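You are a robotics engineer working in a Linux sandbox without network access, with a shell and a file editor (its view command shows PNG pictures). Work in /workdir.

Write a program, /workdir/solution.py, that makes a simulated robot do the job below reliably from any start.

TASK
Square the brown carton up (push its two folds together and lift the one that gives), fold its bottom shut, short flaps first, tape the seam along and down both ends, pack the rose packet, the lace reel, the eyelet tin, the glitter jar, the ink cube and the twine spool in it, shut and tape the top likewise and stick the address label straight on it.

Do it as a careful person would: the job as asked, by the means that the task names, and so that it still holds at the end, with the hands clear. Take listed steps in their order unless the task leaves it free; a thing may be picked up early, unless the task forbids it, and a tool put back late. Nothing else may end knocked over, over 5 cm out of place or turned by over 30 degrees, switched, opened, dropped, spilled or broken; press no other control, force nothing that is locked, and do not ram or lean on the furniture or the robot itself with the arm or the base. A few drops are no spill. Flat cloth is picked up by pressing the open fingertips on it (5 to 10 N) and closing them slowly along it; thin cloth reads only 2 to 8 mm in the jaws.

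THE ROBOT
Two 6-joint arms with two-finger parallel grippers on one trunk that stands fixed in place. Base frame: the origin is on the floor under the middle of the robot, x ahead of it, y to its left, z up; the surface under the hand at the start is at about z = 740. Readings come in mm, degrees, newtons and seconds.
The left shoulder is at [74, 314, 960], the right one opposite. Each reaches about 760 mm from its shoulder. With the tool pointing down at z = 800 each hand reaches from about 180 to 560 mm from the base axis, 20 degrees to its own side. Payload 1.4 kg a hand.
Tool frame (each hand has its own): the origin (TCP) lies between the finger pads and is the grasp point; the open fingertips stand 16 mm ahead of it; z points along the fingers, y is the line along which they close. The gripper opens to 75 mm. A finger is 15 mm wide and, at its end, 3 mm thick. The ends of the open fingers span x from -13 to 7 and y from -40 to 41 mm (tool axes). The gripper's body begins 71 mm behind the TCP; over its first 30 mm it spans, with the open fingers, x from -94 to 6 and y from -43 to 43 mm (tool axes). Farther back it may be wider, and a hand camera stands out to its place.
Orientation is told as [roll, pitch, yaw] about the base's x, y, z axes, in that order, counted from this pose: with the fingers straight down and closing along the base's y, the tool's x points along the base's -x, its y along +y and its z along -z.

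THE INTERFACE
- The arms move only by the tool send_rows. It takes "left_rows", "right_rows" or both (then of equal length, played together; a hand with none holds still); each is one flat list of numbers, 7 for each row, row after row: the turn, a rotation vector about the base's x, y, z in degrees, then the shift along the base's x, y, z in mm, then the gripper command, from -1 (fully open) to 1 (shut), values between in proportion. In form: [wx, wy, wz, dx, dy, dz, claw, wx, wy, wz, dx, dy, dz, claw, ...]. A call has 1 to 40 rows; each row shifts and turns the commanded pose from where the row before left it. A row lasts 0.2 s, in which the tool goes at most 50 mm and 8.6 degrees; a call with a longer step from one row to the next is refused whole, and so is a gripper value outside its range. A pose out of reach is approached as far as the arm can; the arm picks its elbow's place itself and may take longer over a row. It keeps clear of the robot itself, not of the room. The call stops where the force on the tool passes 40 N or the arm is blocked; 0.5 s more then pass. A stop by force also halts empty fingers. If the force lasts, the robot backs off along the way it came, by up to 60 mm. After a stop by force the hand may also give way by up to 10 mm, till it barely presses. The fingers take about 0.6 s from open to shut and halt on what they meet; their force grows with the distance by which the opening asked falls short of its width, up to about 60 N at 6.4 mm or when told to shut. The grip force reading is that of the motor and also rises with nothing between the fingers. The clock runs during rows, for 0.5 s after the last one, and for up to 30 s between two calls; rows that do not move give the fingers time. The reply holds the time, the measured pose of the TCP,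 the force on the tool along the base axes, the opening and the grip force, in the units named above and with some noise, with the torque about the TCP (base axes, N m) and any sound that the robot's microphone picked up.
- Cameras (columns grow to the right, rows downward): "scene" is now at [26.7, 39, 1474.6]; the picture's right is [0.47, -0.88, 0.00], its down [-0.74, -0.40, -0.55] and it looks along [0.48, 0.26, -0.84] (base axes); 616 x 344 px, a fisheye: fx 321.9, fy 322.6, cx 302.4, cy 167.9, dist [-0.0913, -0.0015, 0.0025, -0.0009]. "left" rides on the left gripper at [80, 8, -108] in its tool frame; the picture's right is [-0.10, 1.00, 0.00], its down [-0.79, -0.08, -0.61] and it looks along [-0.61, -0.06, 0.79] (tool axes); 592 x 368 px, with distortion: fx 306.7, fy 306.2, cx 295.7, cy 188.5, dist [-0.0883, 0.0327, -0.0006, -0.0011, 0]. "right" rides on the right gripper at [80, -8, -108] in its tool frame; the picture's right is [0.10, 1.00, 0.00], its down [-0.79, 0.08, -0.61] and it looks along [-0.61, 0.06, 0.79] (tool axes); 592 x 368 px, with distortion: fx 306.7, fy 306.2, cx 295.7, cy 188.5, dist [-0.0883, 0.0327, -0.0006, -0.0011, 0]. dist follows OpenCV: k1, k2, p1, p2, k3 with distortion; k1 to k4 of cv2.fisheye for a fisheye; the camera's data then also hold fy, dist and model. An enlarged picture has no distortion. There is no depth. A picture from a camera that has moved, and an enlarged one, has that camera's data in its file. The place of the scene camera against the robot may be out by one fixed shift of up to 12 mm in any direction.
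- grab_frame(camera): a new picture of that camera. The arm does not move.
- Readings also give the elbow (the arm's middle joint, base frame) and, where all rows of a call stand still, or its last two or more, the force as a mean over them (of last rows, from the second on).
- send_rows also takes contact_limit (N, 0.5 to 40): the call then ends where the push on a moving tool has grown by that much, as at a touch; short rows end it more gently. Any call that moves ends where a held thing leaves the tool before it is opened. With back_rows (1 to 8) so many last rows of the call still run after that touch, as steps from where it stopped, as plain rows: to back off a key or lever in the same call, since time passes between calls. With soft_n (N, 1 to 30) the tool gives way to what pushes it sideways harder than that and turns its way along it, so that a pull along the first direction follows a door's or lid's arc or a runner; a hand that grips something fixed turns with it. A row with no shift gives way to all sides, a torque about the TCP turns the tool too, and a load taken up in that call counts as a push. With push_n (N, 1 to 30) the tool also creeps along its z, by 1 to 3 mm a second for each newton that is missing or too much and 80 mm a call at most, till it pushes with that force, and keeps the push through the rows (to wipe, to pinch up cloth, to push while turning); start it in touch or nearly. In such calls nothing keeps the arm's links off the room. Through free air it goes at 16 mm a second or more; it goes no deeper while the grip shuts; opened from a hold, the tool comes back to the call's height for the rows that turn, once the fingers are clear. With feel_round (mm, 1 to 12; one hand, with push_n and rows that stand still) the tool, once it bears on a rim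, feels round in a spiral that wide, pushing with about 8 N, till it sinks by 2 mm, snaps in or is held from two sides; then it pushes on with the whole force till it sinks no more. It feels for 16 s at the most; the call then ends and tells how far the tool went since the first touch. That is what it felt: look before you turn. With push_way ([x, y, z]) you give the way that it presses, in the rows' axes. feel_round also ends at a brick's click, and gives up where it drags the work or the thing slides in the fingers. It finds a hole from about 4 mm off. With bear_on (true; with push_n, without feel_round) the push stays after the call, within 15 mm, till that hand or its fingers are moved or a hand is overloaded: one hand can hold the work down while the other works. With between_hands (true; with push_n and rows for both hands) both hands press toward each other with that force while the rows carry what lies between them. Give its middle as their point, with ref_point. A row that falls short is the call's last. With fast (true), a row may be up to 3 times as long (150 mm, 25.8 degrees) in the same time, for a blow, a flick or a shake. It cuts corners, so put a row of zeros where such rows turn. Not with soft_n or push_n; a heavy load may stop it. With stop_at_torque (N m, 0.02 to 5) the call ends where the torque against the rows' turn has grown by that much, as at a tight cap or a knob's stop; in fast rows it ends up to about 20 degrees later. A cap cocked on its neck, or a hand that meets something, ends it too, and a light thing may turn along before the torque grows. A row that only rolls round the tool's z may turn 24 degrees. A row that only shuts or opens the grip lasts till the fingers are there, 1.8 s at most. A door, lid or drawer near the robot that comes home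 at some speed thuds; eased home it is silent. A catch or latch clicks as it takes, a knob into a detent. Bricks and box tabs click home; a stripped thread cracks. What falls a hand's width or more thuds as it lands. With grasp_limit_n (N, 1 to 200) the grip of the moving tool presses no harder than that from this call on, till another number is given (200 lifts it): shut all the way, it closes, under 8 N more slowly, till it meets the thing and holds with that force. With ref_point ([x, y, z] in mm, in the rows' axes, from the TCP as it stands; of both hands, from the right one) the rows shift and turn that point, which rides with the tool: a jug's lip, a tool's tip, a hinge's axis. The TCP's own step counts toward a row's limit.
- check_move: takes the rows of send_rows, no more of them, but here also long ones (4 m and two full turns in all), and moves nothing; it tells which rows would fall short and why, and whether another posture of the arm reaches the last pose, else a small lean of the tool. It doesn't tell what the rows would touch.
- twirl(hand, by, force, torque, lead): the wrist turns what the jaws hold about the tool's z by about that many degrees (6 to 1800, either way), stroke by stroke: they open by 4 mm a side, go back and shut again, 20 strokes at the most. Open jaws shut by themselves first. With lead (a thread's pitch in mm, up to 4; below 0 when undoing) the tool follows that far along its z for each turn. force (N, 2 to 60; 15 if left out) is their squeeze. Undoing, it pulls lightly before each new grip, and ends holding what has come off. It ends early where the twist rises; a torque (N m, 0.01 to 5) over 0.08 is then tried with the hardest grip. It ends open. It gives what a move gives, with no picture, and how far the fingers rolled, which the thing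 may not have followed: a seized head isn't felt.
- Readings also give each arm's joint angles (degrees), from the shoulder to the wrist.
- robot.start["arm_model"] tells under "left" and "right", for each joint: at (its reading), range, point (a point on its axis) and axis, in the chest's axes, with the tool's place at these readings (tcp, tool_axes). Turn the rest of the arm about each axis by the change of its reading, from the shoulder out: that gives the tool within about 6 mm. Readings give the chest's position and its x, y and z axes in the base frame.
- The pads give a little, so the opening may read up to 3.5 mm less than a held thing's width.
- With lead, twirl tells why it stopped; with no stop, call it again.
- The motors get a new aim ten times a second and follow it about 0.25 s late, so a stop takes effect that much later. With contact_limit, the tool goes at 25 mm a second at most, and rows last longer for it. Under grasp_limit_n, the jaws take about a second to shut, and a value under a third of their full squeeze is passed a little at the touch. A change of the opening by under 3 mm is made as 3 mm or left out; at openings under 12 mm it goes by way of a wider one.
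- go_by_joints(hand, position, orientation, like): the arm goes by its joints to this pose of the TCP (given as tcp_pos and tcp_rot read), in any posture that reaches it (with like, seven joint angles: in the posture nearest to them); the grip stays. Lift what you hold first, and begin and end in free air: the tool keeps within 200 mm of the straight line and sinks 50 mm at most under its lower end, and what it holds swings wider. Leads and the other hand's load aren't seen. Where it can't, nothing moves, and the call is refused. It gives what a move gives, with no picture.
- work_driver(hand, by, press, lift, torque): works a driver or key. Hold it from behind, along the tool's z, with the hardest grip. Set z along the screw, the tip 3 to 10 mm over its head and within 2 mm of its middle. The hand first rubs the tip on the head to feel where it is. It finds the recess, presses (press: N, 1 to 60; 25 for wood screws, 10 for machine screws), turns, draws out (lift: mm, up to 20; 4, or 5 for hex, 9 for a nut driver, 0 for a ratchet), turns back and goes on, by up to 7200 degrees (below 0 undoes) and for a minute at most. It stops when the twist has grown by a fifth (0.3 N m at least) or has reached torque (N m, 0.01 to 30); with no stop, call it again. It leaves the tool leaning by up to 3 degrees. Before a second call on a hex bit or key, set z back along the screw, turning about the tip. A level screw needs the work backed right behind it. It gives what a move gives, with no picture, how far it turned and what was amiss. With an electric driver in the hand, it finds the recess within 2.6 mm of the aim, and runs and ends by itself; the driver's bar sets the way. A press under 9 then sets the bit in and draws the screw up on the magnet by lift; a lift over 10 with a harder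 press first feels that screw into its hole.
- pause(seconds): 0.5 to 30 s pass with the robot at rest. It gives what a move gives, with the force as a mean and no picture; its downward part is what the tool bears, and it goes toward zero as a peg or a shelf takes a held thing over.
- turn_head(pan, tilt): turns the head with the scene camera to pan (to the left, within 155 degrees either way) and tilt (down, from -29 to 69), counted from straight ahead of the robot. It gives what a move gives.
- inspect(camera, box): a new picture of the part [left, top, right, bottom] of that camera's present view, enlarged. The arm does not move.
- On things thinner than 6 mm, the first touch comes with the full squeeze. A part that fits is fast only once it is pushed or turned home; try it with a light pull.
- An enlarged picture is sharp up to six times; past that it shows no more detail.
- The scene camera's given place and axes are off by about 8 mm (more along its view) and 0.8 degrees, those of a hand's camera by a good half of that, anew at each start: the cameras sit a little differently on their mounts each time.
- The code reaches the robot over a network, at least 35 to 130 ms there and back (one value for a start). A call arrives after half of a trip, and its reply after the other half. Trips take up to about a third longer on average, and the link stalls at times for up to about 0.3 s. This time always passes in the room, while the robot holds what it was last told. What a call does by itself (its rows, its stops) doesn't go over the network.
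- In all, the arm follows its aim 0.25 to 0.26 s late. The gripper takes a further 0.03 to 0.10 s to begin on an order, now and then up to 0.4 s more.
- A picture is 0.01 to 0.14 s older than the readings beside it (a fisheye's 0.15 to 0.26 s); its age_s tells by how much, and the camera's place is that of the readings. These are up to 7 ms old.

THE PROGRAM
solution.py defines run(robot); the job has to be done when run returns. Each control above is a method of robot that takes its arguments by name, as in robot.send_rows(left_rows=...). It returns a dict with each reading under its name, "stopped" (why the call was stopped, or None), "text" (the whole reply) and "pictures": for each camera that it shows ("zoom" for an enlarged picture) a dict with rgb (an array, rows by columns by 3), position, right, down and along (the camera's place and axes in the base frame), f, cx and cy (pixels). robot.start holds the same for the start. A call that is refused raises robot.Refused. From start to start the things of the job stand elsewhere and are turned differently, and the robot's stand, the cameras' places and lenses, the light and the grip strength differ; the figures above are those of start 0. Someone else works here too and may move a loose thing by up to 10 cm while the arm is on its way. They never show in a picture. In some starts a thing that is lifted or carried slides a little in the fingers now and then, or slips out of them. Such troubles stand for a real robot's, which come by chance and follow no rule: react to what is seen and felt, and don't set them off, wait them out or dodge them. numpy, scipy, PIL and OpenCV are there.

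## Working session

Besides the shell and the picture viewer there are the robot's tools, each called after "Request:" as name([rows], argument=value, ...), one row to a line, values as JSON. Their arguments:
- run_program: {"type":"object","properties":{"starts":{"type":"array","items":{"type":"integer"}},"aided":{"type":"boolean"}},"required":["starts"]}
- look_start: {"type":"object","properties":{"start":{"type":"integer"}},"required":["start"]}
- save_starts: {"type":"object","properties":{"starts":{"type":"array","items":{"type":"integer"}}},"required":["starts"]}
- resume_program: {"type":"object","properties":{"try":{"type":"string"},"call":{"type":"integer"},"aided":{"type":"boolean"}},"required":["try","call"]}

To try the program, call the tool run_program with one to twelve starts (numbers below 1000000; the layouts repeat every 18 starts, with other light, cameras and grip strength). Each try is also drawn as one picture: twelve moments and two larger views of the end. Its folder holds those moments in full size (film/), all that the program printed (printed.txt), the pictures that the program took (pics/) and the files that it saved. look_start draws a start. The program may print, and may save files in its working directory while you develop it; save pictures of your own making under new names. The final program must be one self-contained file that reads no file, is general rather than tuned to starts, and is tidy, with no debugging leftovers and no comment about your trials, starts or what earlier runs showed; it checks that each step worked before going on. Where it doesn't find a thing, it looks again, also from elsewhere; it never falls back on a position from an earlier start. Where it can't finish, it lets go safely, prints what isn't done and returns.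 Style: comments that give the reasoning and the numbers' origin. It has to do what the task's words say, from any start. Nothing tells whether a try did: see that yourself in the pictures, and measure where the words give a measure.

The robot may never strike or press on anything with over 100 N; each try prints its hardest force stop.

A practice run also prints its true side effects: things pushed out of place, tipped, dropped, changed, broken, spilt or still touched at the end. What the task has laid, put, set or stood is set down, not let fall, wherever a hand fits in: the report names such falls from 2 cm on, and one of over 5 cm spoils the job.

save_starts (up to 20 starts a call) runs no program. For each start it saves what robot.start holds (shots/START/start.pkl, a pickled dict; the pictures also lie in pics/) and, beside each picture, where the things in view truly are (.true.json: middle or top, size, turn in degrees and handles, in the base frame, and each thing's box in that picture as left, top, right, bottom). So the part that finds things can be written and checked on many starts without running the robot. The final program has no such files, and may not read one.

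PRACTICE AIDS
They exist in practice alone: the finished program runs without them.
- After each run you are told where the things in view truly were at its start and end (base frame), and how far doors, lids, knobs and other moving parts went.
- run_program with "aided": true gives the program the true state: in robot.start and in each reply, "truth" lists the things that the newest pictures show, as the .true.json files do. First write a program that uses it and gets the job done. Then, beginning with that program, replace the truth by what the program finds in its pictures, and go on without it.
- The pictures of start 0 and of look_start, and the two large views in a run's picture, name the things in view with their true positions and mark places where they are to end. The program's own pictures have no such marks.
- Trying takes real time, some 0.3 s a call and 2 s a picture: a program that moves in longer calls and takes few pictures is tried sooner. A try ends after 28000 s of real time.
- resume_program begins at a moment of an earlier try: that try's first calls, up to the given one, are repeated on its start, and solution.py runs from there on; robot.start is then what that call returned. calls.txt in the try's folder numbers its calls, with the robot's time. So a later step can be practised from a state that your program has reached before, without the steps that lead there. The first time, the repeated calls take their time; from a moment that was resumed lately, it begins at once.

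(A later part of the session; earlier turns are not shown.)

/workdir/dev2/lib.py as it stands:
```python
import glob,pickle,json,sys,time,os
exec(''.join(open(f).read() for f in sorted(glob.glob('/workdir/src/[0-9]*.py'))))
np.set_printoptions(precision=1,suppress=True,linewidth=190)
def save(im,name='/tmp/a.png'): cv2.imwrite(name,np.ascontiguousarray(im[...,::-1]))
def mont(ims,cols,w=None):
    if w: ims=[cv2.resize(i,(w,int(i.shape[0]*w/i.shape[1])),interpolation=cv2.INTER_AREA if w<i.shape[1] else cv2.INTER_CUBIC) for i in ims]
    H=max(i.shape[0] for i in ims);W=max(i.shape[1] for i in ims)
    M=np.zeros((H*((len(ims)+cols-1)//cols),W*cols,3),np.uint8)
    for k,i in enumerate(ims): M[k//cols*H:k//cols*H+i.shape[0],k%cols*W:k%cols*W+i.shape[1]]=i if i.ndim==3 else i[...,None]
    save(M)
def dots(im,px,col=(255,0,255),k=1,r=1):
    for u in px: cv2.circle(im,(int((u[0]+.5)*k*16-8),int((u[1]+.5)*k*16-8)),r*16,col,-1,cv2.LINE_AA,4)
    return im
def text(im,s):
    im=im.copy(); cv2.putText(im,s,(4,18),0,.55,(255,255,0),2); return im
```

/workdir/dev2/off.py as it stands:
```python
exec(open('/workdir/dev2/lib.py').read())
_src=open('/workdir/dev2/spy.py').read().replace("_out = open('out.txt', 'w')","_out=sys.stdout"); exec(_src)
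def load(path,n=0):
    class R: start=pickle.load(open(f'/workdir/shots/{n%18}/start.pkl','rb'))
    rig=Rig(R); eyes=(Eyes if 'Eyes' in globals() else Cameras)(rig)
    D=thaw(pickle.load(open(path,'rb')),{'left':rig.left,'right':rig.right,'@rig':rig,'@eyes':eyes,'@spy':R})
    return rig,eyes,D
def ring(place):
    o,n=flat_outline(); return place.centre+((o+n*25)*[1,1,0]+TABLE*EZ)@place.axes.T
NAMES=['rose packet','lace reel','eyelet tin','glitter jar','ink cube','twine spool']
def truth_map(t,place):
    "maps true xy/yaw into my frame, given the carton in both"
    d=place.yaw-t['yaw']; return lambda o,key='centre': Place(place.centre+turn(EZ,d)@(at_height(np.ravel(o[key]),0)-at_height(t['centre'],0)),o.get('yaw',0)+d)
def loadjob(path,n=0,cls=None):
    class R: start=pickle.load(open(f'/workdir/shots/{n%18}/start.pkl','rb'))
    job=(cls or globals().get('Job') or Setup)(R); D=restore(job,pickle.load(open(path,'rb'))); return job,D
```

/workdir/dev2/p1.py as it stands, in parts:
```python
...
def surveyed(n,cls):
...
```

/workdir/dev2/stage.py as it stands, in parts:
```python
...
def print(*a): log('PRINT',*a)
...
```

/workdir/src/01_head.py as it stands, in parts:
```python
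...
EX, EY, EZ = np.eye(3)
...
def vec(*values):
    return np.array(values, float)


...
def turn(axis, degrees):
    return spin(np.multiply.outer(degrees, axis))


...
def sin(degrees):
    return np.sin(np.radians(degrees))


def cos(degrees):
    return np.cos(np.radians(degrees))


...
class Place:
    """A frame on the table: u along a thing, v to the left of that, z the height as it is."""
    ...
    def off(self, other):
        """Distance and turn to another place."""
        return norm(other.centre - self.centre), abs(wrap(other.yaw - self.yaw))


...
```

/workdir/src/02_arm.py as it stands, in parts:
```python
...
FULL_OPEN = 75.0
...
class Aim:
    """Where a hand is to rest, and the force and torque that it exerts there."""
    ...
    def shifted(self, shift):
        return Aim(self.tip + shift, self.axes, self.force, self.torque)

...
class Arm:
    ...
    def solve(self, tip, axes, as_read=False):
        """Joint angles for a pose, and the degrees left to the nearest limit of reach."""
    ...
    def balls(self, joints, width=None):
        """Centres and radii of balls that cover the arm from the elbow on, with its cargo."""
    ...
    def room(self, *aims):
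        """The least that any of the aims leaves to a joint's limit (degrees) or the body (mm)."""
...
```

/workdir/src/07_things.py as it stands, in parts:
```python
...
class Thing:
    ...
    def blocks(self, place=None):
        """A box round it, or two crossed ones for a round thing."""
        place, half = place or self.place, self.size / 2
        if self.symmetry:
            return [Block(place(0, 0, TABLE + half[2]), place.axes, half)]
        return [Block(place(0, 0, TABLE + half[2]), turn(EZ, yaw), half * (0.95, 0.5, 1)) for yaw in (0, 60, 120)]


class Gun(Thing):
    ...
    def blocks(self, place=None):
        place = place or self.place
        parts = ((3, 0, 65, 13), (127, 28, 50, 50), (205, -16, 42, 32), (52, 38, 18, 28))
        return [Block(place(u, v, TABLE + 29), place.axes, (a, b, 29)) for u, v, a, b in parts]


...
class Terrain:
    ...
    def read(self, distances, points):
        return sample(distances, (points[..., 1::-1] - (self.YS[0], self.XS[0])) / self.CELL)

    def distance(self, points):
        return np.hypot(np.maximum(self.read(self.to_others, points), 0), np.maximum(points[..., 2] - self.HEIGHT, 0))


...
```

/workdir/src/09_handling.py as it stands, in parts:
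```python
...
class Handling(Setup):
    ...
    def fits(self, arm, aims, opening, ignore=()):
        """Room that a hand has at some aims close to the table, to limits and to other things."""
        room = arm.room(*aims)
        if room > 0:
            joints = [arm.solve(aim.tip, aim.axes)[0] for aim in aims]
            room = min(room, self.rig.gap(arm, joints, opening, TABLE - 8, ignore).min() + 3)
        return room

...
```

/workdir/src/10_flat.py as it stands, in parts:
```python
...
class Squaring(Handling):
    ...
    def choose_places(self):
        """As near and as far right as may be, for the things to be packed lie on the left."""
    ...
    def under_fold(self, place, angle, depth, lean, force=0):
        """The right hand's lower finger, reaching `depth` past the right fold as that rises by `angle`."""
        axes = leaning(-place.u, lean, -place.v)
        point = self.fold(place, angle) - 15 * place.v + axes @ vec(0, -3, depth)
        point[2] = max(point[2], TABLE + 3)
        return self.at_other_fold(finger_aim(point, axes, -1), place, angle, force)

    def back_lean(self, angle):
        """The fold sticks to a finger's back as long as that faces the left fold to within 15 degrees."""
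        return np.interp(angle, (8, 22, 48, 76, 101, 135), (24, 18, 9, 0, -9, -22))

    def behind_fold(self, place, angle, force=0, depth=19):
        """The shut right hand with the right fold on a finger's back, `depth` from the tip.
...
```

```bash
cd /workdir; for d in runs/0[6-9]*; do if grep -q "@ primed" $d/out.txt 2>/dev/null; then echo $d; grep -A12 "@ pinned" $d/out.txt | grep "@ p\|@ stop" | head -9 | cut -c1-170; fi; done 2>/dev/null | tail -120
```

```text
  @ push 173 t332 [395.0, 44.0, 743.0] -92.0 1 lw=30.2 | l [-0.3 -0.2  0.8] F[0. 3. 9.] w0.0 | r [-0.2 -4.4 -3.7] F[ 1. -6.  1.] w75.0
  @ push 175 t333 [395.0, 44.0, 742.0] -92.0 0 lw=32.8 | l [-0.2  0.7  0.4] F[-1.  5.  8.] w0.0 | r [ 0.1 -1.7 -0.9] F[ 0. -7.  2.] w75.0
  @ push 180 t343 [395.0, 43.0, 742.0] -91.0 0 lw=4.8 | l [-0.1  0.4  0.6] F[1. 6. 7.] w0.0 | r [ 1.5 23.6  6.3] F[ 0. -1. -0.] w75.0
  @ push 182 t345 [395.0, 43.0, 742.0] -91.0 0 lw=4.8 | l [-0.2  0.3  0.6] F[-2.  6.  9.] w0.0 | r [ 2.1 21.9  4.4] F[ 0. -0. -2.] w75.0
  @ push 184 t347 [395.0, 43.0, 742.0] -91.0 0 lw=4.8 | l [-0.2  0.1  0.7] F[2. 5. 9.] w0.0 | r [ 2.8 16.6  3.4] F[-2. -0. -1.] w75.0
  @ push 186 t349 [395.0, 43.0, 742.0] -91.0 0 lw=4.8 | l [-0.3 -0.4  0.8] F[-2.  4.  8.] w0.0 | r [ 0.7 11.9  2.5] F[-1. -1.  0.] w75.0
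runs/076_start7
  @ pinned 152 t297 [397.0, 37.0, 742.0] -93.0 0 | l [-0.6  0.1  0. ] F[ 1.  1. 12.] w74.4 | r [ 0.5 -0.2 -1. ] F[0. 0. 0.] w75.0
  @ primed 157 t308 [396.0, 42.0, 742.0] -92.0 0 rw=13.5 lw=13.5 | l [-1.7  1.4 -0.5] F[ 0.  1. 14.] w74.4 | r [ 2.1 -1.8 -2.4] F[ 2. -4. -1.] w75.0
  @ stop 173 t335 [398.0, 40.0, 742.0] -92.0 0 | l [ 0.5  0.7 -0.5] F[3. 1. 9.] w0.0 | r [-3.9  3.6  5.8] F[ 4.  4. 24.] w0.0
runs/077_start7
  @ pinned 152 t297 [397.0, 37.0, 742.0] -93.0 0 | l [-0.6 -0.   0.4] F[ 1. -1. 14.] w74.2 | r [ 0.5 -0.8 -1.3] F[ 1.  0. -0.] w75.0
  @ primed 158 t308 [397.0, 40.0, 742.0] -92.0 0 lw=13.8 | l [-0.7  1.   0.2] F[ 1. -1. 14.] w74.2 | r [ 0.5 -2.8 -2.6] F[ 1. -3. -1.] w75.0
  @ stop 169 t326 [396.0, 42.0, 750.0] -92.0 4 lw=4.8 | l [-0.1 -0.5  0.6] F[2. 1. 8.] w0.0 | r [ 0.3 -2.2 -2.5] F[ 0. -0. -0.] w75.0
  @ push 172 t331 [397.0, 43.0, 742.0] -91.0 0 lw=32.5 | l [0.1 0.1 0.8] F[-0.  1.  6.] w0.0 | r [-1.1 -4.2 -5.4] F[-1. -7. -0.] w75.0
  @ push 174 t332 [396.0, 43.0, 742.0] -91.0 0 lw=33.6 | l [-0.   1.1  0.5] F[-1.  5.  6.] w0.0 | r [-1.4 -2.6 -1.9] F[-1. -9.  3.] w75.0
  @ push 182 t354 [397.0, 46.0, 742.0] -92.0 0 lw=5.7 | l [-0.1  2.7  0.6] F[-1.  3.  8.] w0.0 | r [ -1.4 -30.9  -9. ] F[  1. -20.  11.] w0.0
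  @ push 184 t355 [398.0, 52.0, 742.0] -92.0 0 lw=7.6 | l [0.3 8.2 0.2] F[ 1.  8. 11.] w0.0 | r [ -1.8 -38.7 -17.1] F[ -1. -20.   1.] w0.0
  @ push 186 t358 [398.0, 55.0, 742.0] -92.0 0 lw=14.5 | l [ 0.6 11.8  0.1] F[ 2. 11. 14.] w0.0 | r [ -3.3 -57.5 -21.9] F[  1. -27.   4.] w0.0
  @ push 188 t360 [398.0, 57.0, 742.0] -92.0 0 lw=21.5 | l [ 0.3 13.3 -0.2] F[ 2. 12. 13.] w0.0 | r [ -5.3 -77.5 -21.3] F[  0. -32.  10.] w0.0
runs/078_start7
  @ pinned 152 t297 [398.0, 37.0, 742.0] -93.0 0 | l [-0.7 -0.   0.2] F[ 1. -2. 12.] w74.2 | r [ 0.2 -0.5 -1.7] F[ 1.  0. -0.] w75.0
  @ primed 157 t307 [397.0, 41.0, 742.0] -92.0 0 lw=13.7 | l [-1.2  1.2 -0.2] F[ 1. -0. 14.] w74.2 | r [ 1.6 -2.1 -2.7] F[-2. -2. -0.] w75.0
  @ stop 165 t323 [397.0, 44.0, 749.0] -92.0 4 lw=4.8 | l [0.1 0.6 0.7] F[ 3.  0. 11.] w0.0 | r [ 0.9 -1.9 -2.1] F[-0. -0. -1.] w75.0
  @ push 168 t328 [397.0, 44.0, 742.0] -92.0 0 lw=32.5 | l [-0.3  0.2  0.4] F[-1.  4. 10.] w0.0 | r [-1.1 -3.5 -5. ] F[-4. -5.  2.] w75.0
  @ push 170 t329 [396.0, 44.0, 742.0] -92.0 0 lw=33.4 | l [-0.3  0.7  0. ] F[-0.  7. 10.] w0.0 | r [-1.2 -2.2 -1.9] F[-0. -8.  2.] w75.0
  @ push 177 t349 [397.0, 40.0, 742.0] -91.0 0 lw=7.8 | l [-0.2  0.3  0.7] F[3. 4. 9.] w0.0 | r [0.  8.  3.5] F[ 0. -1. -0.] w0.0
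  @ push 179 t351 [398.0, 44.0, 742.0] -91.0 0 lw=12.8 | l [-0.2  0.4  0.5] F[1. 4. 9.] w0.0 | r [ 1.5 11.7  3.5] F[-2.  0. -2.] w0.0
  @ push 181 t353 [398.0, 44.0, 742.0] -91.0 0 lw=20.7 | l [-0.3  0.6  0.3] F[-0.  6. 10.] w0.0 | r [ 0.9 11.1  3.5] F[ 4. -3. -2.] w0.0
  @ push 183 t355 [398.0, 44.0, 742.0] -91.0 0 lw=31.5 | l [-0.3  0.6  0.3] F[0. 6. 9.] w0.0 | r [0.1 8.4 0.7] F[-1. -2. -2.] w0.0
runs/079_start7
  @ pinned 154 t299 [396.0, 38.0, 742.0] -92.0 0 | l [-1.  -0.5  0.2] F[ 1.  1. 12.] w74.2 | r [ 0.2 -0.5 -1.1] F[ 1. -0. -1.] w75.0
  @ primed 161 t311 [394.0, 45.0, 742.0] -91.0 0 lw=10.6 | l [-2.   2.6 -0.1] F[ 2. -1. 12.] w74.2 | r [ 2.8 -6.9 -6.3] F[-1. -4.  1.] w75.0
  @ stop 172 t329 [392.0, 44.0, 749.0] -91.0 3 lw=4.8 | l [0.6 0.8 0.6] F[ 1. -1.  6.] w0.0 | r [ 0.8 -3.1 -3.4] F[-1. -1. -1.] w75.0
  @ push 175 t334 [391.0, 45.0, 746.0] -92.0 2 lw=28.3 | l [0.  0.5 0.7] F[2. 2. 7.] w0.0 | r [-2.  -6.  -3.9] F[ 0. -6.  0.] w75.0
  @ push 177 t335 [391.0, 45.0, 742.0] -92.0 0 lw=33.9 | l [-0.2  0.8  0.5] F[4. 5. 6.] w0.0 | r [-0.5 -0.6  0.1] F[-2. -4.  1.] w75.0
  @ push 184 t355 [391.0, 41.0, 742.0] -92.0 0 lw=8.8 | l [0.2 0.4 1. ] F[2. 1. 5.] w0.0 | r [-1.2  7.5  3.6] F[-2. -0.  1.] w0.0
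  @ push 186 t356 [392.0, 45.0, 742.0] -92.0 0 lw=8.4 | l [0.2 0.4 1. ] F[2. 1. 5.] w0.0 | r [-1.1  4.4  2.4] F[ 1. -3. -0.] w0.0
  @ push 188 t358 [392.0, 45.0, 742.0] -92.0 0 lw=13.3 | l [0.2 0.6 0.6] F[-1.  4.  6.] w0.0 | r [-0.8 -0.8 -1.2] F[-0. -5. -0.] w0.0
  @ push 190 t360 [392.0, 45.0, 742.0] -92.0 0 lw=22 | l [0.3 1.3 0.5] F[-1.  2.  5.] w0.0 | r [-1.2 -0.9  1.1] F[ 4. -6.  0.] w0.0
runs/080_start1
  @ pinned 120 t224 [421.0, -9.0, 742.0] -88.0 0 | l [-1.3 -1.5  0.1] F[ 1. -3. 14.] w74.0 | r [ 1.1  0.1 -1.4] F[-1. -0.  0.] w75.1
  @ primed 126 t235 [420.0, -4.0, 742.0] -87.0 0 rw=13.8 lw=13.8 | l [-2.   0.2 -0.1] F[-0. -1. 13.] w74.2 | r [ 2.  -2.4 -2.2] F[ 2. -4. -2.] w75.1
  @ stop 137 t253 [419.0, -4.0, 750.0] -87.0 4 rw=4.8 lw=4.8 | l [ 0.9 -0.2  0.8] F[ 3.  1. 10.] w0.0 | r [ 1.3 -1.4 -1.1] F[-1.  0. -1.] w75.1
  @ push 140 t258 [419.0, -3.0, 744.0] -87.0 1 rw=30.6 lw=30.6 | l [0.2 0.1 1. ] F[-2.  4.  8.] w0.0 | r [-0.3 -5.6 -4.9] F[ 3. -6. -1.] w75.1
  @ push 142 t259 [419.0, -4.0, 742.0] -87.0 0 rw=34.7 lw=34.7 | l [0.2 0.6 0.5] F[-2.  7.  9.] w0.0 | r [-0.2 -1.2  0.4] F[-2. -6.  3.] w75.1
  @ push 145 t270 [419.0, -3.0, 751.0] -87.0 4 rw=20.6 lw=20.6 | l [0.3 0.6 0.6] F[ 3.  2. 11.] w0.0 | r [-0.4 -1.1 -1.1] F[-3.  0.  0.] w75.1
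  @ push 150 t281 [419.0, -5.0, 742.0] -87.0 0 lw=9.2 rw=9.2 | l [0.1 0.  0.9] F[ 1.  3. 11.] w0.0 | r [-1.3  8.7  3.9] F[ 2. -1. -0.] w0.0
  @ push 152 t282 [420.0, -3.0, 742.0] -87.0 0 lw=8.3 rw=8.3 | l [0.1 0.2 0.9] F[ 0.  4. 10.] w0.0 | r [-0.9  1.4  1.4] F[ 2. -5. -1.] w0.0
  @ push 154 t284 [420.0, -3.0, 742.0] -87.0 0 lw=14 rw=14 | l [0.2 0.4 0.9] F[2. 5. 9.] w0.0 | r [-0.3 -0.7  0.4] F[ 1. -6.  0.] w0.0
runs/080_start2
  @ pinned 164 t309 [427.0, -13.0, 742.0] -92.0 0 | l [-0.5 -2.6  0.8] F[ 1. -3. 13.] w73.9 | r [-1.9  0.1 -2.1] F[ 0. -1. -1.] w75.0
  @ primed 172 t322 [427.0, -12.0, 742.0] -91.0 0 lw=14.1 | l [-0.9 -1.9  0.8] F[ 1. -1. 12.] w74.1 | r [ 0.8 -3.4 -2.6] F[-1. -2. -2.] w75.0
  @ stop 182 t340 [426.0, -9.0, 750.0] -91.0 4 lw=4.8 | l [ 0.4 -0.4  0.9] F[-1.  1.  8.] w0.0 | r [ 0.9 -2.4 -1.5] F[ 1. -1. -2.] w75.0
  @ push 185 t345 [428.0, -9.0, 743.0] -91.0 0 lw=32.9 | l [ 0.3 -0.   0.6] F[1. 4. 9.] w0.0 | r [-0.  -3.8 -2.9] F[ 1. -6.  0.] w75.0
  @ push 187 t347 [427.0, -9.0, 742.0] -91.0 0 lw=34.8 | l [-0.   0.7  0.1] F[4. 8. 8.] w0.0 | r [-0.3 -1.6  0.5] F[ 1. -8.  1.] w75.0
  @ push 190 t358 [428.0, -9.0, 751.0] -91.0 4 lw=20.7 | l [0.3 0.2 0.7] F[ 3. -0. 10.] w0.0 | r [ 0.  -1.3 -1.3] F[ 2. -1. -1.] w75.0
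  @ push 195 t369 [428.0, -9.0, 742.0] -91.0 0 lw=9.2 | l [0.1 0.1 0.7] F[ 3.  4. 10.] w0.0 | r [-1.2  8.8  3.3] F[-0. -1.  0.] w0.0
  @ push 197 t370 [428.0, -9.0, 742.0] -91.0 0 lw=8.3 | l [0.  0.2 0.7] F[ 2.  2. 10.] w0.0 | r [-1.3  0.9  0.8] F[ 1. -5. -1.] w0.0
  @ push 199 t372 [428.0, -9.0, 742.0] -91.0 0 lw=13.9 | l [0.3 0.8 0.5] F[ 3.  4. 10.] w0.0 | r [-1.  -0.6 -0.4] F[-1. -7. -0.] w0.0
runs/081_start3
  @ pinned 122 t242 [422.0, 0.0, 742.0] -92.0 0 | l [-0.2 -3.2  0.9] F[ 1. -2. 13.] w73.3 | r [-0.2 -1.8  0.5] F[ 1. -0. -1.] w75.1
  @ primed 128 t253 [421.0, 5.0, 742.0] -91.0 0 lw=13.8 | l [-0.9 -1.7  0.7] F[-0.  0. 14.] w73.6 | r [ 1.2 -3.2 -3.3] F[-0. -2. -0.] w75.1
  @ stop 139 t272 [419.0, 7.0, 749.0] -90.0 4 lw=4.7 | l [0.9 0.4 1.1] F[ 3. -0.  8.] w0.0 | r [ 0.4 -2.2 -3.7] F[ 0. -0. -1.] w75.1
  @ push 142 t277 [418.0, 9.0, 746.0] -91.0 2 lw=27.6 | l [ 0.7  2.6 -0.6] F[-3.  4.  9.] w0.0 | r [-0.7 -4.2 -4.3] F[ 2. -6.  0.] w75.1
  @ push 144 t278 [418.0, 9.0, 743.0] -91.0 0 lw=33.9 | l [ 0.8  3.  -1. ] F[2. 6. 7.] w0.0 | r [-0.9  1.4  0.7] F[ 2. -5. -1.] w75.1
  @ push 147 t289 [418.0, 7.0, 751.0] -91.0 5 lw=20.2 | l [ 0.9  2.6 -0.3] F[3. 0. 8.] w0.0 | r [-0.4 -0.  -1. ] F[-2.  1. -0.] w75.1
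  @ push 152 t300 [419.0, 6.0, 742.0] -91.0 0 lw=9.2 | l [ 0.7  2.4 -0.3] F[-2.  4.  6.] w0.0 | r [-0.3  9.5  3. ] F[ 0. -2. -0.] w0.0
  @ push 154 t301 [419.0, 9.0, 742.0] -91.0 0 lw=8.5 | l [ 0.7  2.5 -0.3] F[-2.  4.  7.] w0.0 | r [-1.2  4.1  1.1] F[-0. -4. -0.] w0.0
  @ push 156 t303 [420.0, 9.0, 742.0] -91.0 0 lw=13.8 | l [ 0.9  3.1 -0.6] F[-2.  4.  6.] w0.0 | r [-0.3 -0.6 -1.5] F[ 1. -7.  0.] w0.0
runs/088_start14
  @ pinned 180 t356 [471.0, -39.0, 742.0] -93.0 0 | l [ 0.8 -2.6  1.5] F[ 0. -2. 13.] w73.2 | r [-0.3 -1.1 -0.3] F[1. 0. 0.] w75.0
  @ primed 188 t369 [471.0, -38.0, 742.0] -92.0 0 lw=14.3 | l [ 0.7 -2.2  1.5] F[ 1. -1. 14.] w73.2 | r [-0.4 -3.4 -2.6] F[-3. -2. -1.] w75.0
  @ stop 199 t388 [470.0, -33.0, 749.0] -92.0 4 lw=4.8 | l [ 0.5 -0.7  1.2] F[3. 0. 9.] w0.0 | r [-0.3 -2.3 -4.2] F[ 0. -0. -1.] w75.0
  @ push 202 t393 [470.0, -32.0, 744.0] -92.0 1 lw=29.3 | l [ 0.3 -0.4  0.9] F[1. 3. 8.] w0.0 | r [-0.3 -4.9 -6.9] F[ 3. -6. -0.] w75.0
  @ push 204 t395 [470.0, -32.0, 742.0] -92.0 0 lw=34 | l [ 0.6 -0.2  0.6] F[1. 6. 8.] w0.0 | r [-0.1 -0.4 -1.5] F[-3. -7.  3.] w75.0
  @ push 207 t406 [470.0, -32.0, 751.0] -92.0 4 lw=20.1 | l [ 0.5 -0.8  1. ] F[-1.  1.  8.] w0.0 | r [-0.9 -0.3 -3.4] F[-1.  0. -1.] w75.0
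  @ push 212 t417 [471.0, -32.0, 742.0] -92.0 0 lw=8.3 | l [ 0.5 -0.3  1. ] F[3. 2. 9.] w0.0 | r [-2.7 10.9  1. ] F[ 3. -2. -1.] w0.0
  @ push 214 t418 [471.0, -32.0, 742.0] -92.0 0 lw=7.6 | l [ 0.5 -0.2  1. ] F[3. 2. 8.] w0.0 | r [-2.3  0.9 -1.2] F[ 2. -6. -1.] w0.0
  @ push 216 t420 [471.0, -32.0, 742.0] -92.0 0 lw=13.2 | l [0.7 0.1 0.6] F[-2.  4.  8.] w0.0 | r [-1.9 -1.  -2. ] F[ 2. -7.  0.] w0.0
runs/088_start5
  @ pinned 186 t347 [434.0, -30.0, 742.0] -94.0 0 | l [ 0.4 -4.9  2.1] F[ 1. -1. 11.] w74.5 | r [0.1 0.1 1.6] F[ 1. -0. -1.] w74.9
  @ primed 193 t358 [433.0, -27.0, 742.0] -93.0 0 lw=13.8 | l [-0.2 -4.   1.9] F[ 1. -1. 12.] w74.5 | r [ 0.7 -3.6 -3.6] F[-1. -3. -1.] w74.9
  @ stop 205 t377 [432.0, -23.0, 750.0] -93.0 4 lw=4.5 | l [ 0.9 -0.9  2.3] F[0. 1. 8.] w0.0 | r [ 0.3 -3.  -2.9] F[ 0. -1. -0.] w74.9
  @ push 208 t382 [432.0, -15.0, 765.0] -93.0 11 lw=4.4 | l [0.6 5.5 1.7] F[ 2.  6. 11.] w0.0 | r [ -0.2 -10.5  -6.5] F[  2. -13.   2.] w74.9
  @ push 210 t383 [432.0, -14.0, 765.0] -93.0 11 lw=4.4 | l [0.9 7.6 0.9] F[ 2.  8. 12.] w0.0 | r [-0.3 -9.7 -6.4] F[ -0. -14.   2.] w74.9
  @ push 212 t385 [432.0, -19.0, 743.0] -93.0 1 lw=32.9 | l [1.1 6.  0.6] F[ 2. 10.  8.] w0.0 | r [0.2 2.8 2. ] F[-2. -7.  1.] w74.9
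  @ push 215 t395 [431.0, -22.0, 752.0] -93.0 5 lw=18.9 | l [0.5 1.7 2.3] F[ 3. -1. 10.] w0.0 | r [-0.1 -0.8 -1.4] F[-0.  1.  0.] w74.9
  @ push 220 t406 [431.0, -22.0, 742.0] -93.0 0 lw=10.3 | l [ 1.   7.1 -3.6] F[-3.  4.  5.] w0.0 | r [0.8 9.  4.6] F[-1. -0.  1.] w0.0
  @ push 222 t407 [432.0, -18.0, 742.0] -93.0 0 lw=10.2 | l [ 1.   7.1 -3.6] F[-2.  4.  5.] w0.0 | r [-0.8  8.8  4.2] F[ 2. -1. -1.] w0.0
runs/089_start26
  @ pinned 186 t373 [418.0, -35.0, 742.0] -92.0 0 | l [-0.4 -2.2  1.3] F[-0.  1. 13.] w74.4 | r [-1.8  0.7 -1.1] F[ 1. -1.  0.] w74.7
  @ primed 191 t384 [417.0, -30.0, 742.0] -91.0 0 lw=13.6 | l [-1.1 -0.3  0.9] F[ 1.  2. 13.] w74.4 | r [ 1.9 -4.1 -2.3] F[ 1. -2. -0.] w74.7
  @ stop 200 t401 [416.0, -27.0, 749.0] -91.0 4 lw=4.8 | l [0.6 0.3 0.1] F[ 2.  1. 11.] w0.0 | r [ 1.5 -2.6 -2.7] F[ 2. -2. -0.] w74.7
  @ push 203 t406 [416.0, -27.0, 746.0] -91.0 2 lw=27.4 | l [0.4 0.1 0.1] F[-1.  5. 10.] w0.0 | r [-0.6 -6.3 -5.1] F[ 2. -6. -1.] w74.7
  @ push 205 t407 [416.0, -27.0, 742.0] -91.0 0 lw=34.4 | l [ 0.9  1.  -0.5] F[ 3.  6. 10.] w0.0 | r [-0.3  0.3  0.1] F[-0. -6.  1.] w74.7
  @ push 208 t418 [416.0, -28.0, 751.0] -91.0 4 lw=20.3 | l [0.6 0.3 0.2] F[ 2. -0. 10.] w0.0 | r [ 0.8 -1.  -0.5] F[-2.  1. -0.] w74.7
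  @ push 213 t429 [416.0, -30.0, 742.0] -91.0 0 lw=9 | l [0.6 0.3 0.4] F[ 1.  4. 10.] w0.0 | r [-0.1  8.4  4. ] F[ 3. -2. -1.] w0.0
  @ push 215 t430 [417.0, -27.0, 742.0] -91.0 0 lw=8.4 | l [0.4 0.4 0.4] F[ 3.  3. 11.] w0.0 | r [-0.8  3.4  2. ] F[ 2. -3. -0.] w0.0
  @ push 217 t432 [417.0, -27.0, 742.0] -91.0 0 lw=14.2 | l [0.8 0.8 0. ] F[-1.  5.  8.] w0.0 | r [-1.  -0.5  1.1] F[-2. -5.  0.] w0.0
runs/092_start47
  @ pinned 189 t371 [430.0, 94.0, 742.0] -94.0 0 | l [ 1.3 -2.6  1.2] F[-0. -2. 15.] w73.3 | r [ 1.   0.  -0.1] F[1. 0. 2.] w74.9
  @ primed 195 t382 [429.0, 101.0, 742.0] -92.0 0 rw=8 lw=8 | l [0.7 0.1 1.1] F[-1.  0. 14.] w73.3 | r [ 2.5 -9.3 -8.3] F[-0. -5.  1.] w74.9
  @ stop 207 t401 [429.0, 100.0, 742.0] -91.0 0 | l [0.8 0.7 0.6] F[1. 0. 8.] w0.0 | r [-1.9 -1.1 -3. ] F[ 1. -0. -1.] w74.9
  @ push 210 t406 [429.0, 100.0, 742.0] -91.0 0 | l [0.7 0.1 0.6] F[-2.  1.  7.] w0.0 | r [-1.5  1.6  1.7] F[-1. -1.  2.] w74.9
  @ push 213 t417 [429.0, 100.0, 742.0] -91.0 0 | l [ 0.4 -0.2  0.7] F[-2.  1.  8.] w0.0 | r [-1.2 -0.9 -1.6] F[ 0. -0. -2.] w74.9
  @ push 218 t427 [430.0, 101.0, 742.0] -92.0 0 | l [0.7 0.3 0.5] F[-1.  2.  8.] w0.0 | r [-0.9  5.3  2.2] F[-1. -0.  1.] w0.0
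  @ push 220 t429 [430.0, 101.0, 742.0] -92.0 0 | l [0.7 0.3 0.5] F[-1.  2.  8.] w0.0 | r [-1.6  1.1  0.9] F[-2. -4.  2.] w0.0
  @ push 222 t430 [429.0, 102.0, 745.0] -92.0 2 | l [0.6 0.5 0.4] F[-2.  4.  8.] w0.0 | r [-3.  -1.4 -2. ] F[ 0. -5. -2.] w0.0
  @ push 224 t432 [429.0, 102.0, 752.0] -92.0 5 | l [0.7 0.5 0.4] F[-1.  3.  8.] w0.0 | r [-3.8 -5.2 -2.9] F[-1. -7. -2.] w0.0
runs/092_start58
  @ pinned 168 t330 [412.0, -42.0, 742.0] -94.0 0 | l [-0.7 -2.4  0.8] F[ 0.  0. 13.] w74.0 | r [-0.4 -1.4  1.1] F[ 0. -0. -1.] w75.0
  @ primed 173 t340 [412.0, -39.0, 742.0] -93.0 0 lw=13.8 | l [-1.2 -1.   0.6] F[ 0.  1. 13.] w74.0 | r [ 1.  -2.8 -2.9] F[-2. -1.  0.] w75.0
  @ stop 182 t358 [411.0, -35.0, 749.0] -93.0 4 lw=4.6 | l [ 0.4 -0.8  1.4] F[ 2.  0. 10.] w0.0 | r [ 0.2 -2.  -2.5] F[-2.  1. -1.] w75.0
  @ push 185 t363 [412.0, -28.0, 759.0] -93.0 8 lw=11.6 | l [ 1.5  4.9 -3. ] F[1. 2. 5.] w0.0 | r [-1.3 -8.8 -6.5] F[-3. -9.  2.] w75.0
  @ push 187 t364 [412.0, -29.0, 748.0] -93.0 3 lw=25.9 | l [ 1.5  5.5 -3.4] F[2. 6. 5.] w0.0 | r [-0.9 -0.1 -0.7] F[-3. -4.  1.] w75.0
  @ push 190 t375 [412.0, -33.0, 755.0] -93.0 6 lw=15.4 | l [ 1.9  5.3 -3.3] F[-4.  1.  7.] w0.0 | r [ 0.9 -0.6 -0.1] F[-2.  1.  1.] w75.0
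  @ push 195 t386 [411.0, -34.0, 742.0] -93.0 0 lw=7.4 | l [ 1.4  4.9 -3.3] F[-3.  3.  5.] w0.0 | r [-1.9 10.7  3.4] F[ 3. -2. -0.] w0.0
  @ push 197 t388 [413.0, -29.0, 742.0] -93.0 0 lw=6.7 | l [ 1.4  4.9 -3.3] F[-2.  2.  6.] w0.0 | r [-1.3  5.5  1.6] F[ 1. -4. -0.] w0.0
  @ push 199 t390 [413.0, -29.0, 742.0] -93.0 0 lw=11.6 | l [ 1.4  5.5 -3.6] F[1. 3. 4.] w0.0 | r [-0.9 -0.8 -1.3] F[ 0. -7. -0.] w0.0
```

```bash
cd /workdir; ls runs/092_start47/m*; python3 - <<'E'
import cv2,numpy as np,glob
fs=[f'/workdir/runs/092_start47/{n}.png' for n in ('m189_pinned','m195_primed','m207_stop','m210_push','m213_push','m218_push')]
ims=[cv2.resize(cv2.imread(f)[90:250,150:420],None,fx=2.6,fy=2.6,interpolation=cv2.INTER_CUBIC) for f in fs]
cv2.imwrite('/tmp/a.png',np.vstack([np.hstack(ims[i:i+2]) for i in (0,2,4)]))
E
```

```text
runs/092_start47/m189_pinned.png
runs/092_start47/m195_primed.png
runs/092_start47/m207_stop.png
runs/092_start47/m210_push.png
runs/092_start47/m213_push.png
runs/092_start47/m218_push.png
runs/092_start47/m220_push.png
runs/092_start47/m222_push.png
runs/092_start47/m224_push.png
runs/092_start47/m226_push.png
runs/092_start47/m228_push.png
runs/092_start47/m230_push.png
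runs/092_start47/m232_push.png
runs/092_start47/m236_trouble.png
runs/092_start47/m242_trouble.png
runs/092_start47/m245_fail.png
```

View /tmp/a.png

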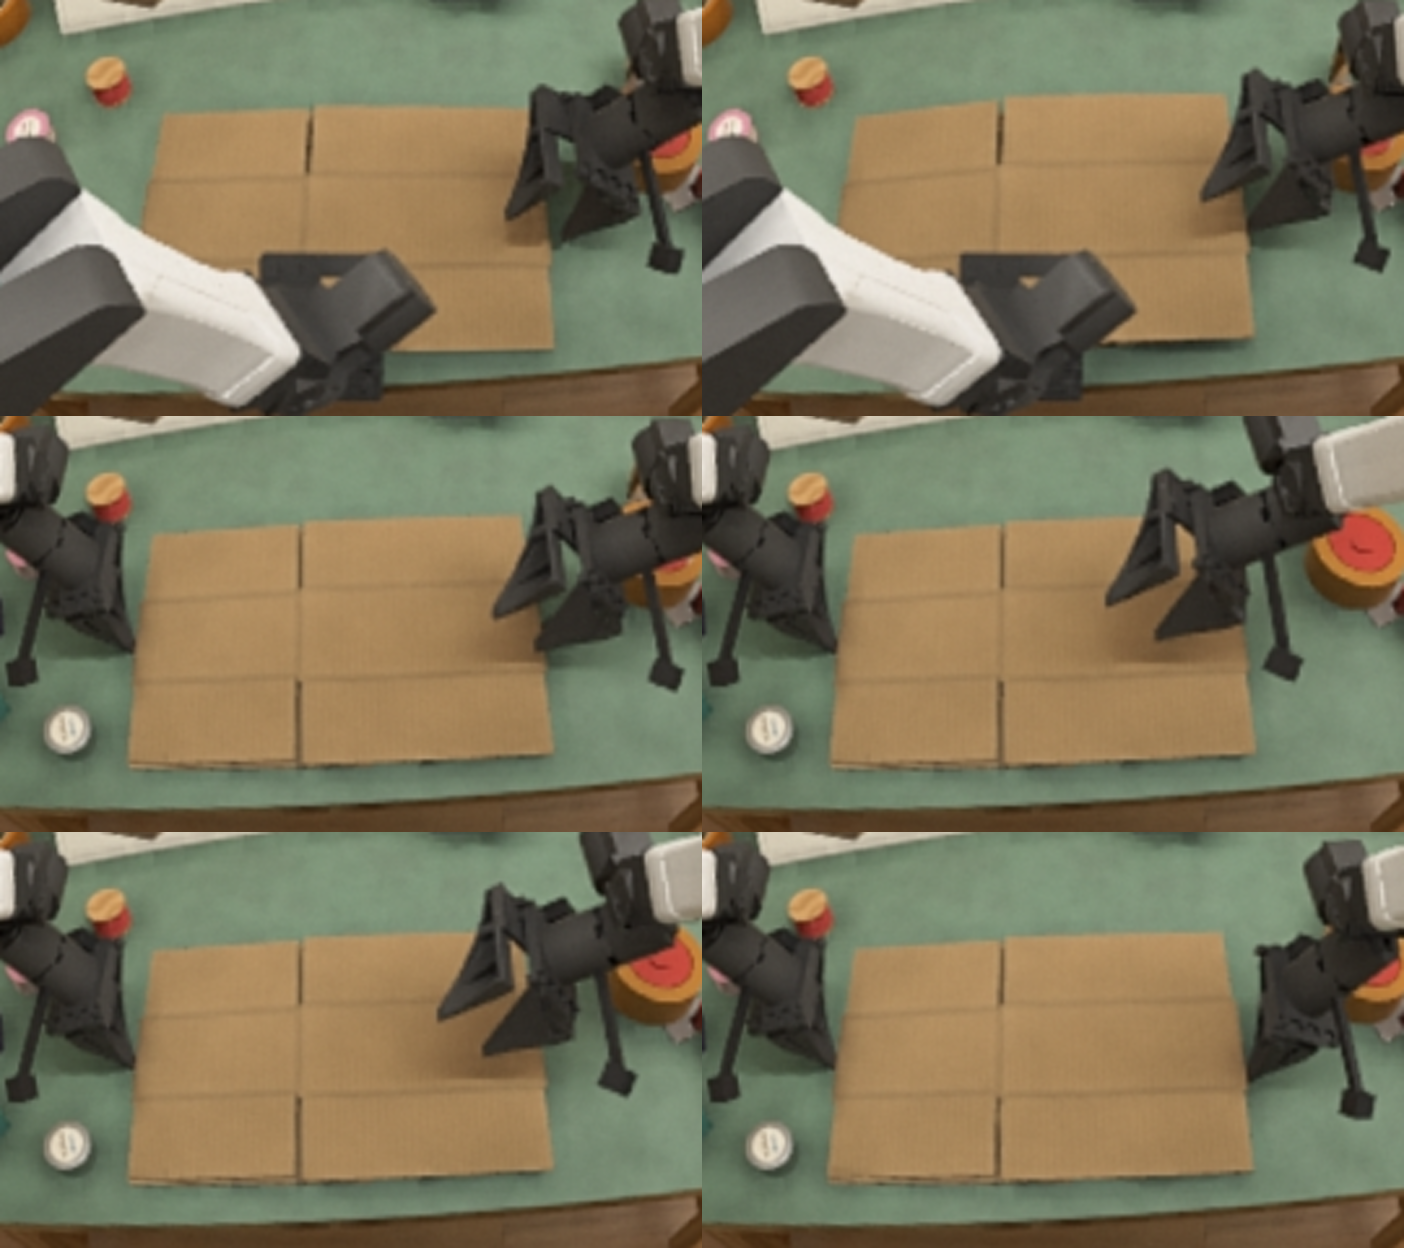

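```bash
cd /workdir; cat > dev2/k1.py <<'E'
exec(open('/workdir/dev2/p2.py').read().split("if __name__")[0])
for n in (47,25,17,0,24):
  s=surveyed(n,Fake2); s.choose_places(); x=s.flat_place.centre[0]; print(n,s.flat_place.centre,'gun',s.gun.place.centre,s.gun.place.yaw)
  for y in range(-10,101,20):
    place=Place(vec(x,y,0),-90)
    fold = np.array([s.fold(place, angle) + v * place.v for angle in (0, 15, 30) for v in range(-140, 141, 20)])
    aims = [s.under_fold(place, 0, -25, 36), s.under_fold(place, 16, 20, 52)]
    r=s.right; out=[]
    for a in aims:
        c,rad=r.balls(r.solve(a.tip,a.axes)[0],75); d=np.min([b.distance(c) for b in s.gun.blocks()],0)-rad; out.append('%d:%.0f'%(d.argmin(),d.min()))
    print('  ',y,'%.0f'%min(block.distance(fold).min() for block in s.gun.blocks() + s.label.blocks()),'%.0f'%s.rig.terrain.distance(fold).min(),'%.0f'%s.fits(s.right, aims, FULL_OPEN, ["carton"] + [item.name for item in s.items]),out)
E
python3 dev2/k1.py
```

```text
Traceback (most recent call last):
  File "/workdir/dev2/k1.py", line 1, in <module>
    exec(open('/workdir/dev2/p2.py').read().split("if __name__")[0])
    ~~~~^^^^^^^^^^^^^^^^^^^^^^^^^^^^^^^^^^^^^^^^^^^^^^^^^^^^^^^^^^^^
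  File "<string>", line 1
    exec(open('/workdir/dev2/p1.py').read().split("
                                                  ^
SyntaxError: unterminated string literal (detected at line 1)
```

```bash
cd /workdir; sed -i "1s#.*#exec(open('/workdir/dev2/p2.py').read().rsplit('if __name__',1)[0])#" dev2/k1.py; python3 dev2/k1.py
```

```text
47 [414. 100.   0.] gun [ 385.5 -391.5    0. ] 24.920220121150454
   -10 -11 210 -25 ['11:-28', '11:-25']
   10 -11 214 -28 ['11:-31', '12:-10']
   30 -4 218 -14 ['11:-17', '13:-9']
   50 4 222 -7 ['12:-10', '13:-9']
   70 24 226 -5 ['13:-8', '13:-4']
   90 44 232 -3 ['13:-6', '13:10']
25 [408.  40.   0.] gun [ 261.5 -451.     0. ] 4.147523146099517
   -10 -16 66 -7 ['12:-10', '12:5']
   10 -8 66 3 ['12:0', '12:24']
   30 6 66 21 ['12:18', '13:43']
   50 25 66 29 ['12:38', '13:62']
   70 44 68 29 ['13:57', '13:81']
   90 63 72 29 ['13:76', '5:94']
17 [402.  40.   0.] gun [ 267.5 -470.5    0. ] -0.5009125406251647
   -10 -18 76 13 ['13:10', '13:34']
   10 -4 80 29 ['13:29', '13:53']
   30 13 92 29 ['13:48', '13:73']
   50 33 105 29 ['13:68', '5:90']
   70 53 121 29 ['13:88', '5:103']
   90 73 121 29 ['13:108', '5:118']
0 [402.  30.   0.] gun [ 323.5 -449.5    0. ] 8.908941644654314
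   -10 43 165 -7 ['12:-10', '13:-4']
   10 53 169 -3 ['13:-6', '13:12']
   30 43 173 11 ['13:8', '13:31']
   50 39 179 29 ['13:26', '13:50']
   70 38 191 29 ['13:45', '13:69']
   90 38 188 29 ['13:64', '13:89']
24 [405.  20.   0.] gun [ 284.  -596.5    0. ] 9.44157490042485
   -10 -4 71 29 ['13:104', '6:93']
   10 12 71 29 ['13:124', '6:111']
   30 32 75 29 ['13:144', '6:130']
   50 52 82 29 ['13:164', '6:150']
   70 72 94 29 ['13:184', '6:172']
   90 92 93 29 ['5:203', '4:193']
```

```bash
cd /workdir; cat > dev2/k1.py <<'E'
exec(open('/workdir/dev2/off.py').read())
job,D=loadjob('runs/092_start47/k_room.pkl',47,Job); r=job.right; s=job
for x,y,S in ((423,100,83),(423,100,130),(470,40,83),(470,100,83)):
 for roll in (0,6):
  place=Place(vec(x,y,0),-92); out=[]
  def slid(a): return Place(place(S*max(cos(a)/cos(119),0),0,0),place.yaw)
  aims=[s.behind_fold(slid(a),a,5,depth=(a-40)/2 if a>80 else 19) for a in (76,84,92,101,110,119)]+[s.behind_fold(slid(119),a,2,depth=74+18*sin(s.back_lean(a))) for a in (123,135,118,106,100)]
  aims.append(aims[-1].shifted(47*EZ+25*place.u))
  for a in aims:
    a=Aim(a.tip,turn(place.u,roll)@a.axes); out.append(r.room(a))
  print(x,y,S,roll,vec(*out).round(), (turn(place.u,roll)@-EZ).round(2))
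E
python3 dev2/k1.py
```

```text
423 100 83 0 [ 14.   8.   2.  -0.  -0.  -1.   3. -14.   7.  15.  19.  12.] [ 0.  0. -1.]
423 100 83 6 [22. 16. 11.  9.  7.  6. 12.  1. 15. 23. 27. 19.] [ 0.1 -0.  -1. ]
423 100 130 0 [14.  8.  3.  3.  5.  7. 12.  5. 15. 21. 23. 16.] [ 0.  0. -1.]
423 100 130 6 [22. 16. 12. 12. 13. 14. 20. 13. 22. 28. 31. 23.] [ 0.1 -0.  -1. ]
470 40 83 0 [11.  6.  1. -1. -0. -1.  4. -7.  8. 14. 17. 10.] [ 0.  0. -1.]
470 40 83 6 [21. 16. 12. 10.  9.  9. 15.  6. 17. 24. 27. 19.] [ 0.1 -0.  -1. ]
470 100 83 0 [  4.  -7. -12. -13. -14. -14. -12. -17. -11.   6.  11.   4.] [ 0.  0. -1.]
470 100 83 6 [ 15.   8.  -1.  -4.  -9. -11.  -0.  -9.   6.  16.  20.  14.] [ 0.1 -0.  -1. ]
```

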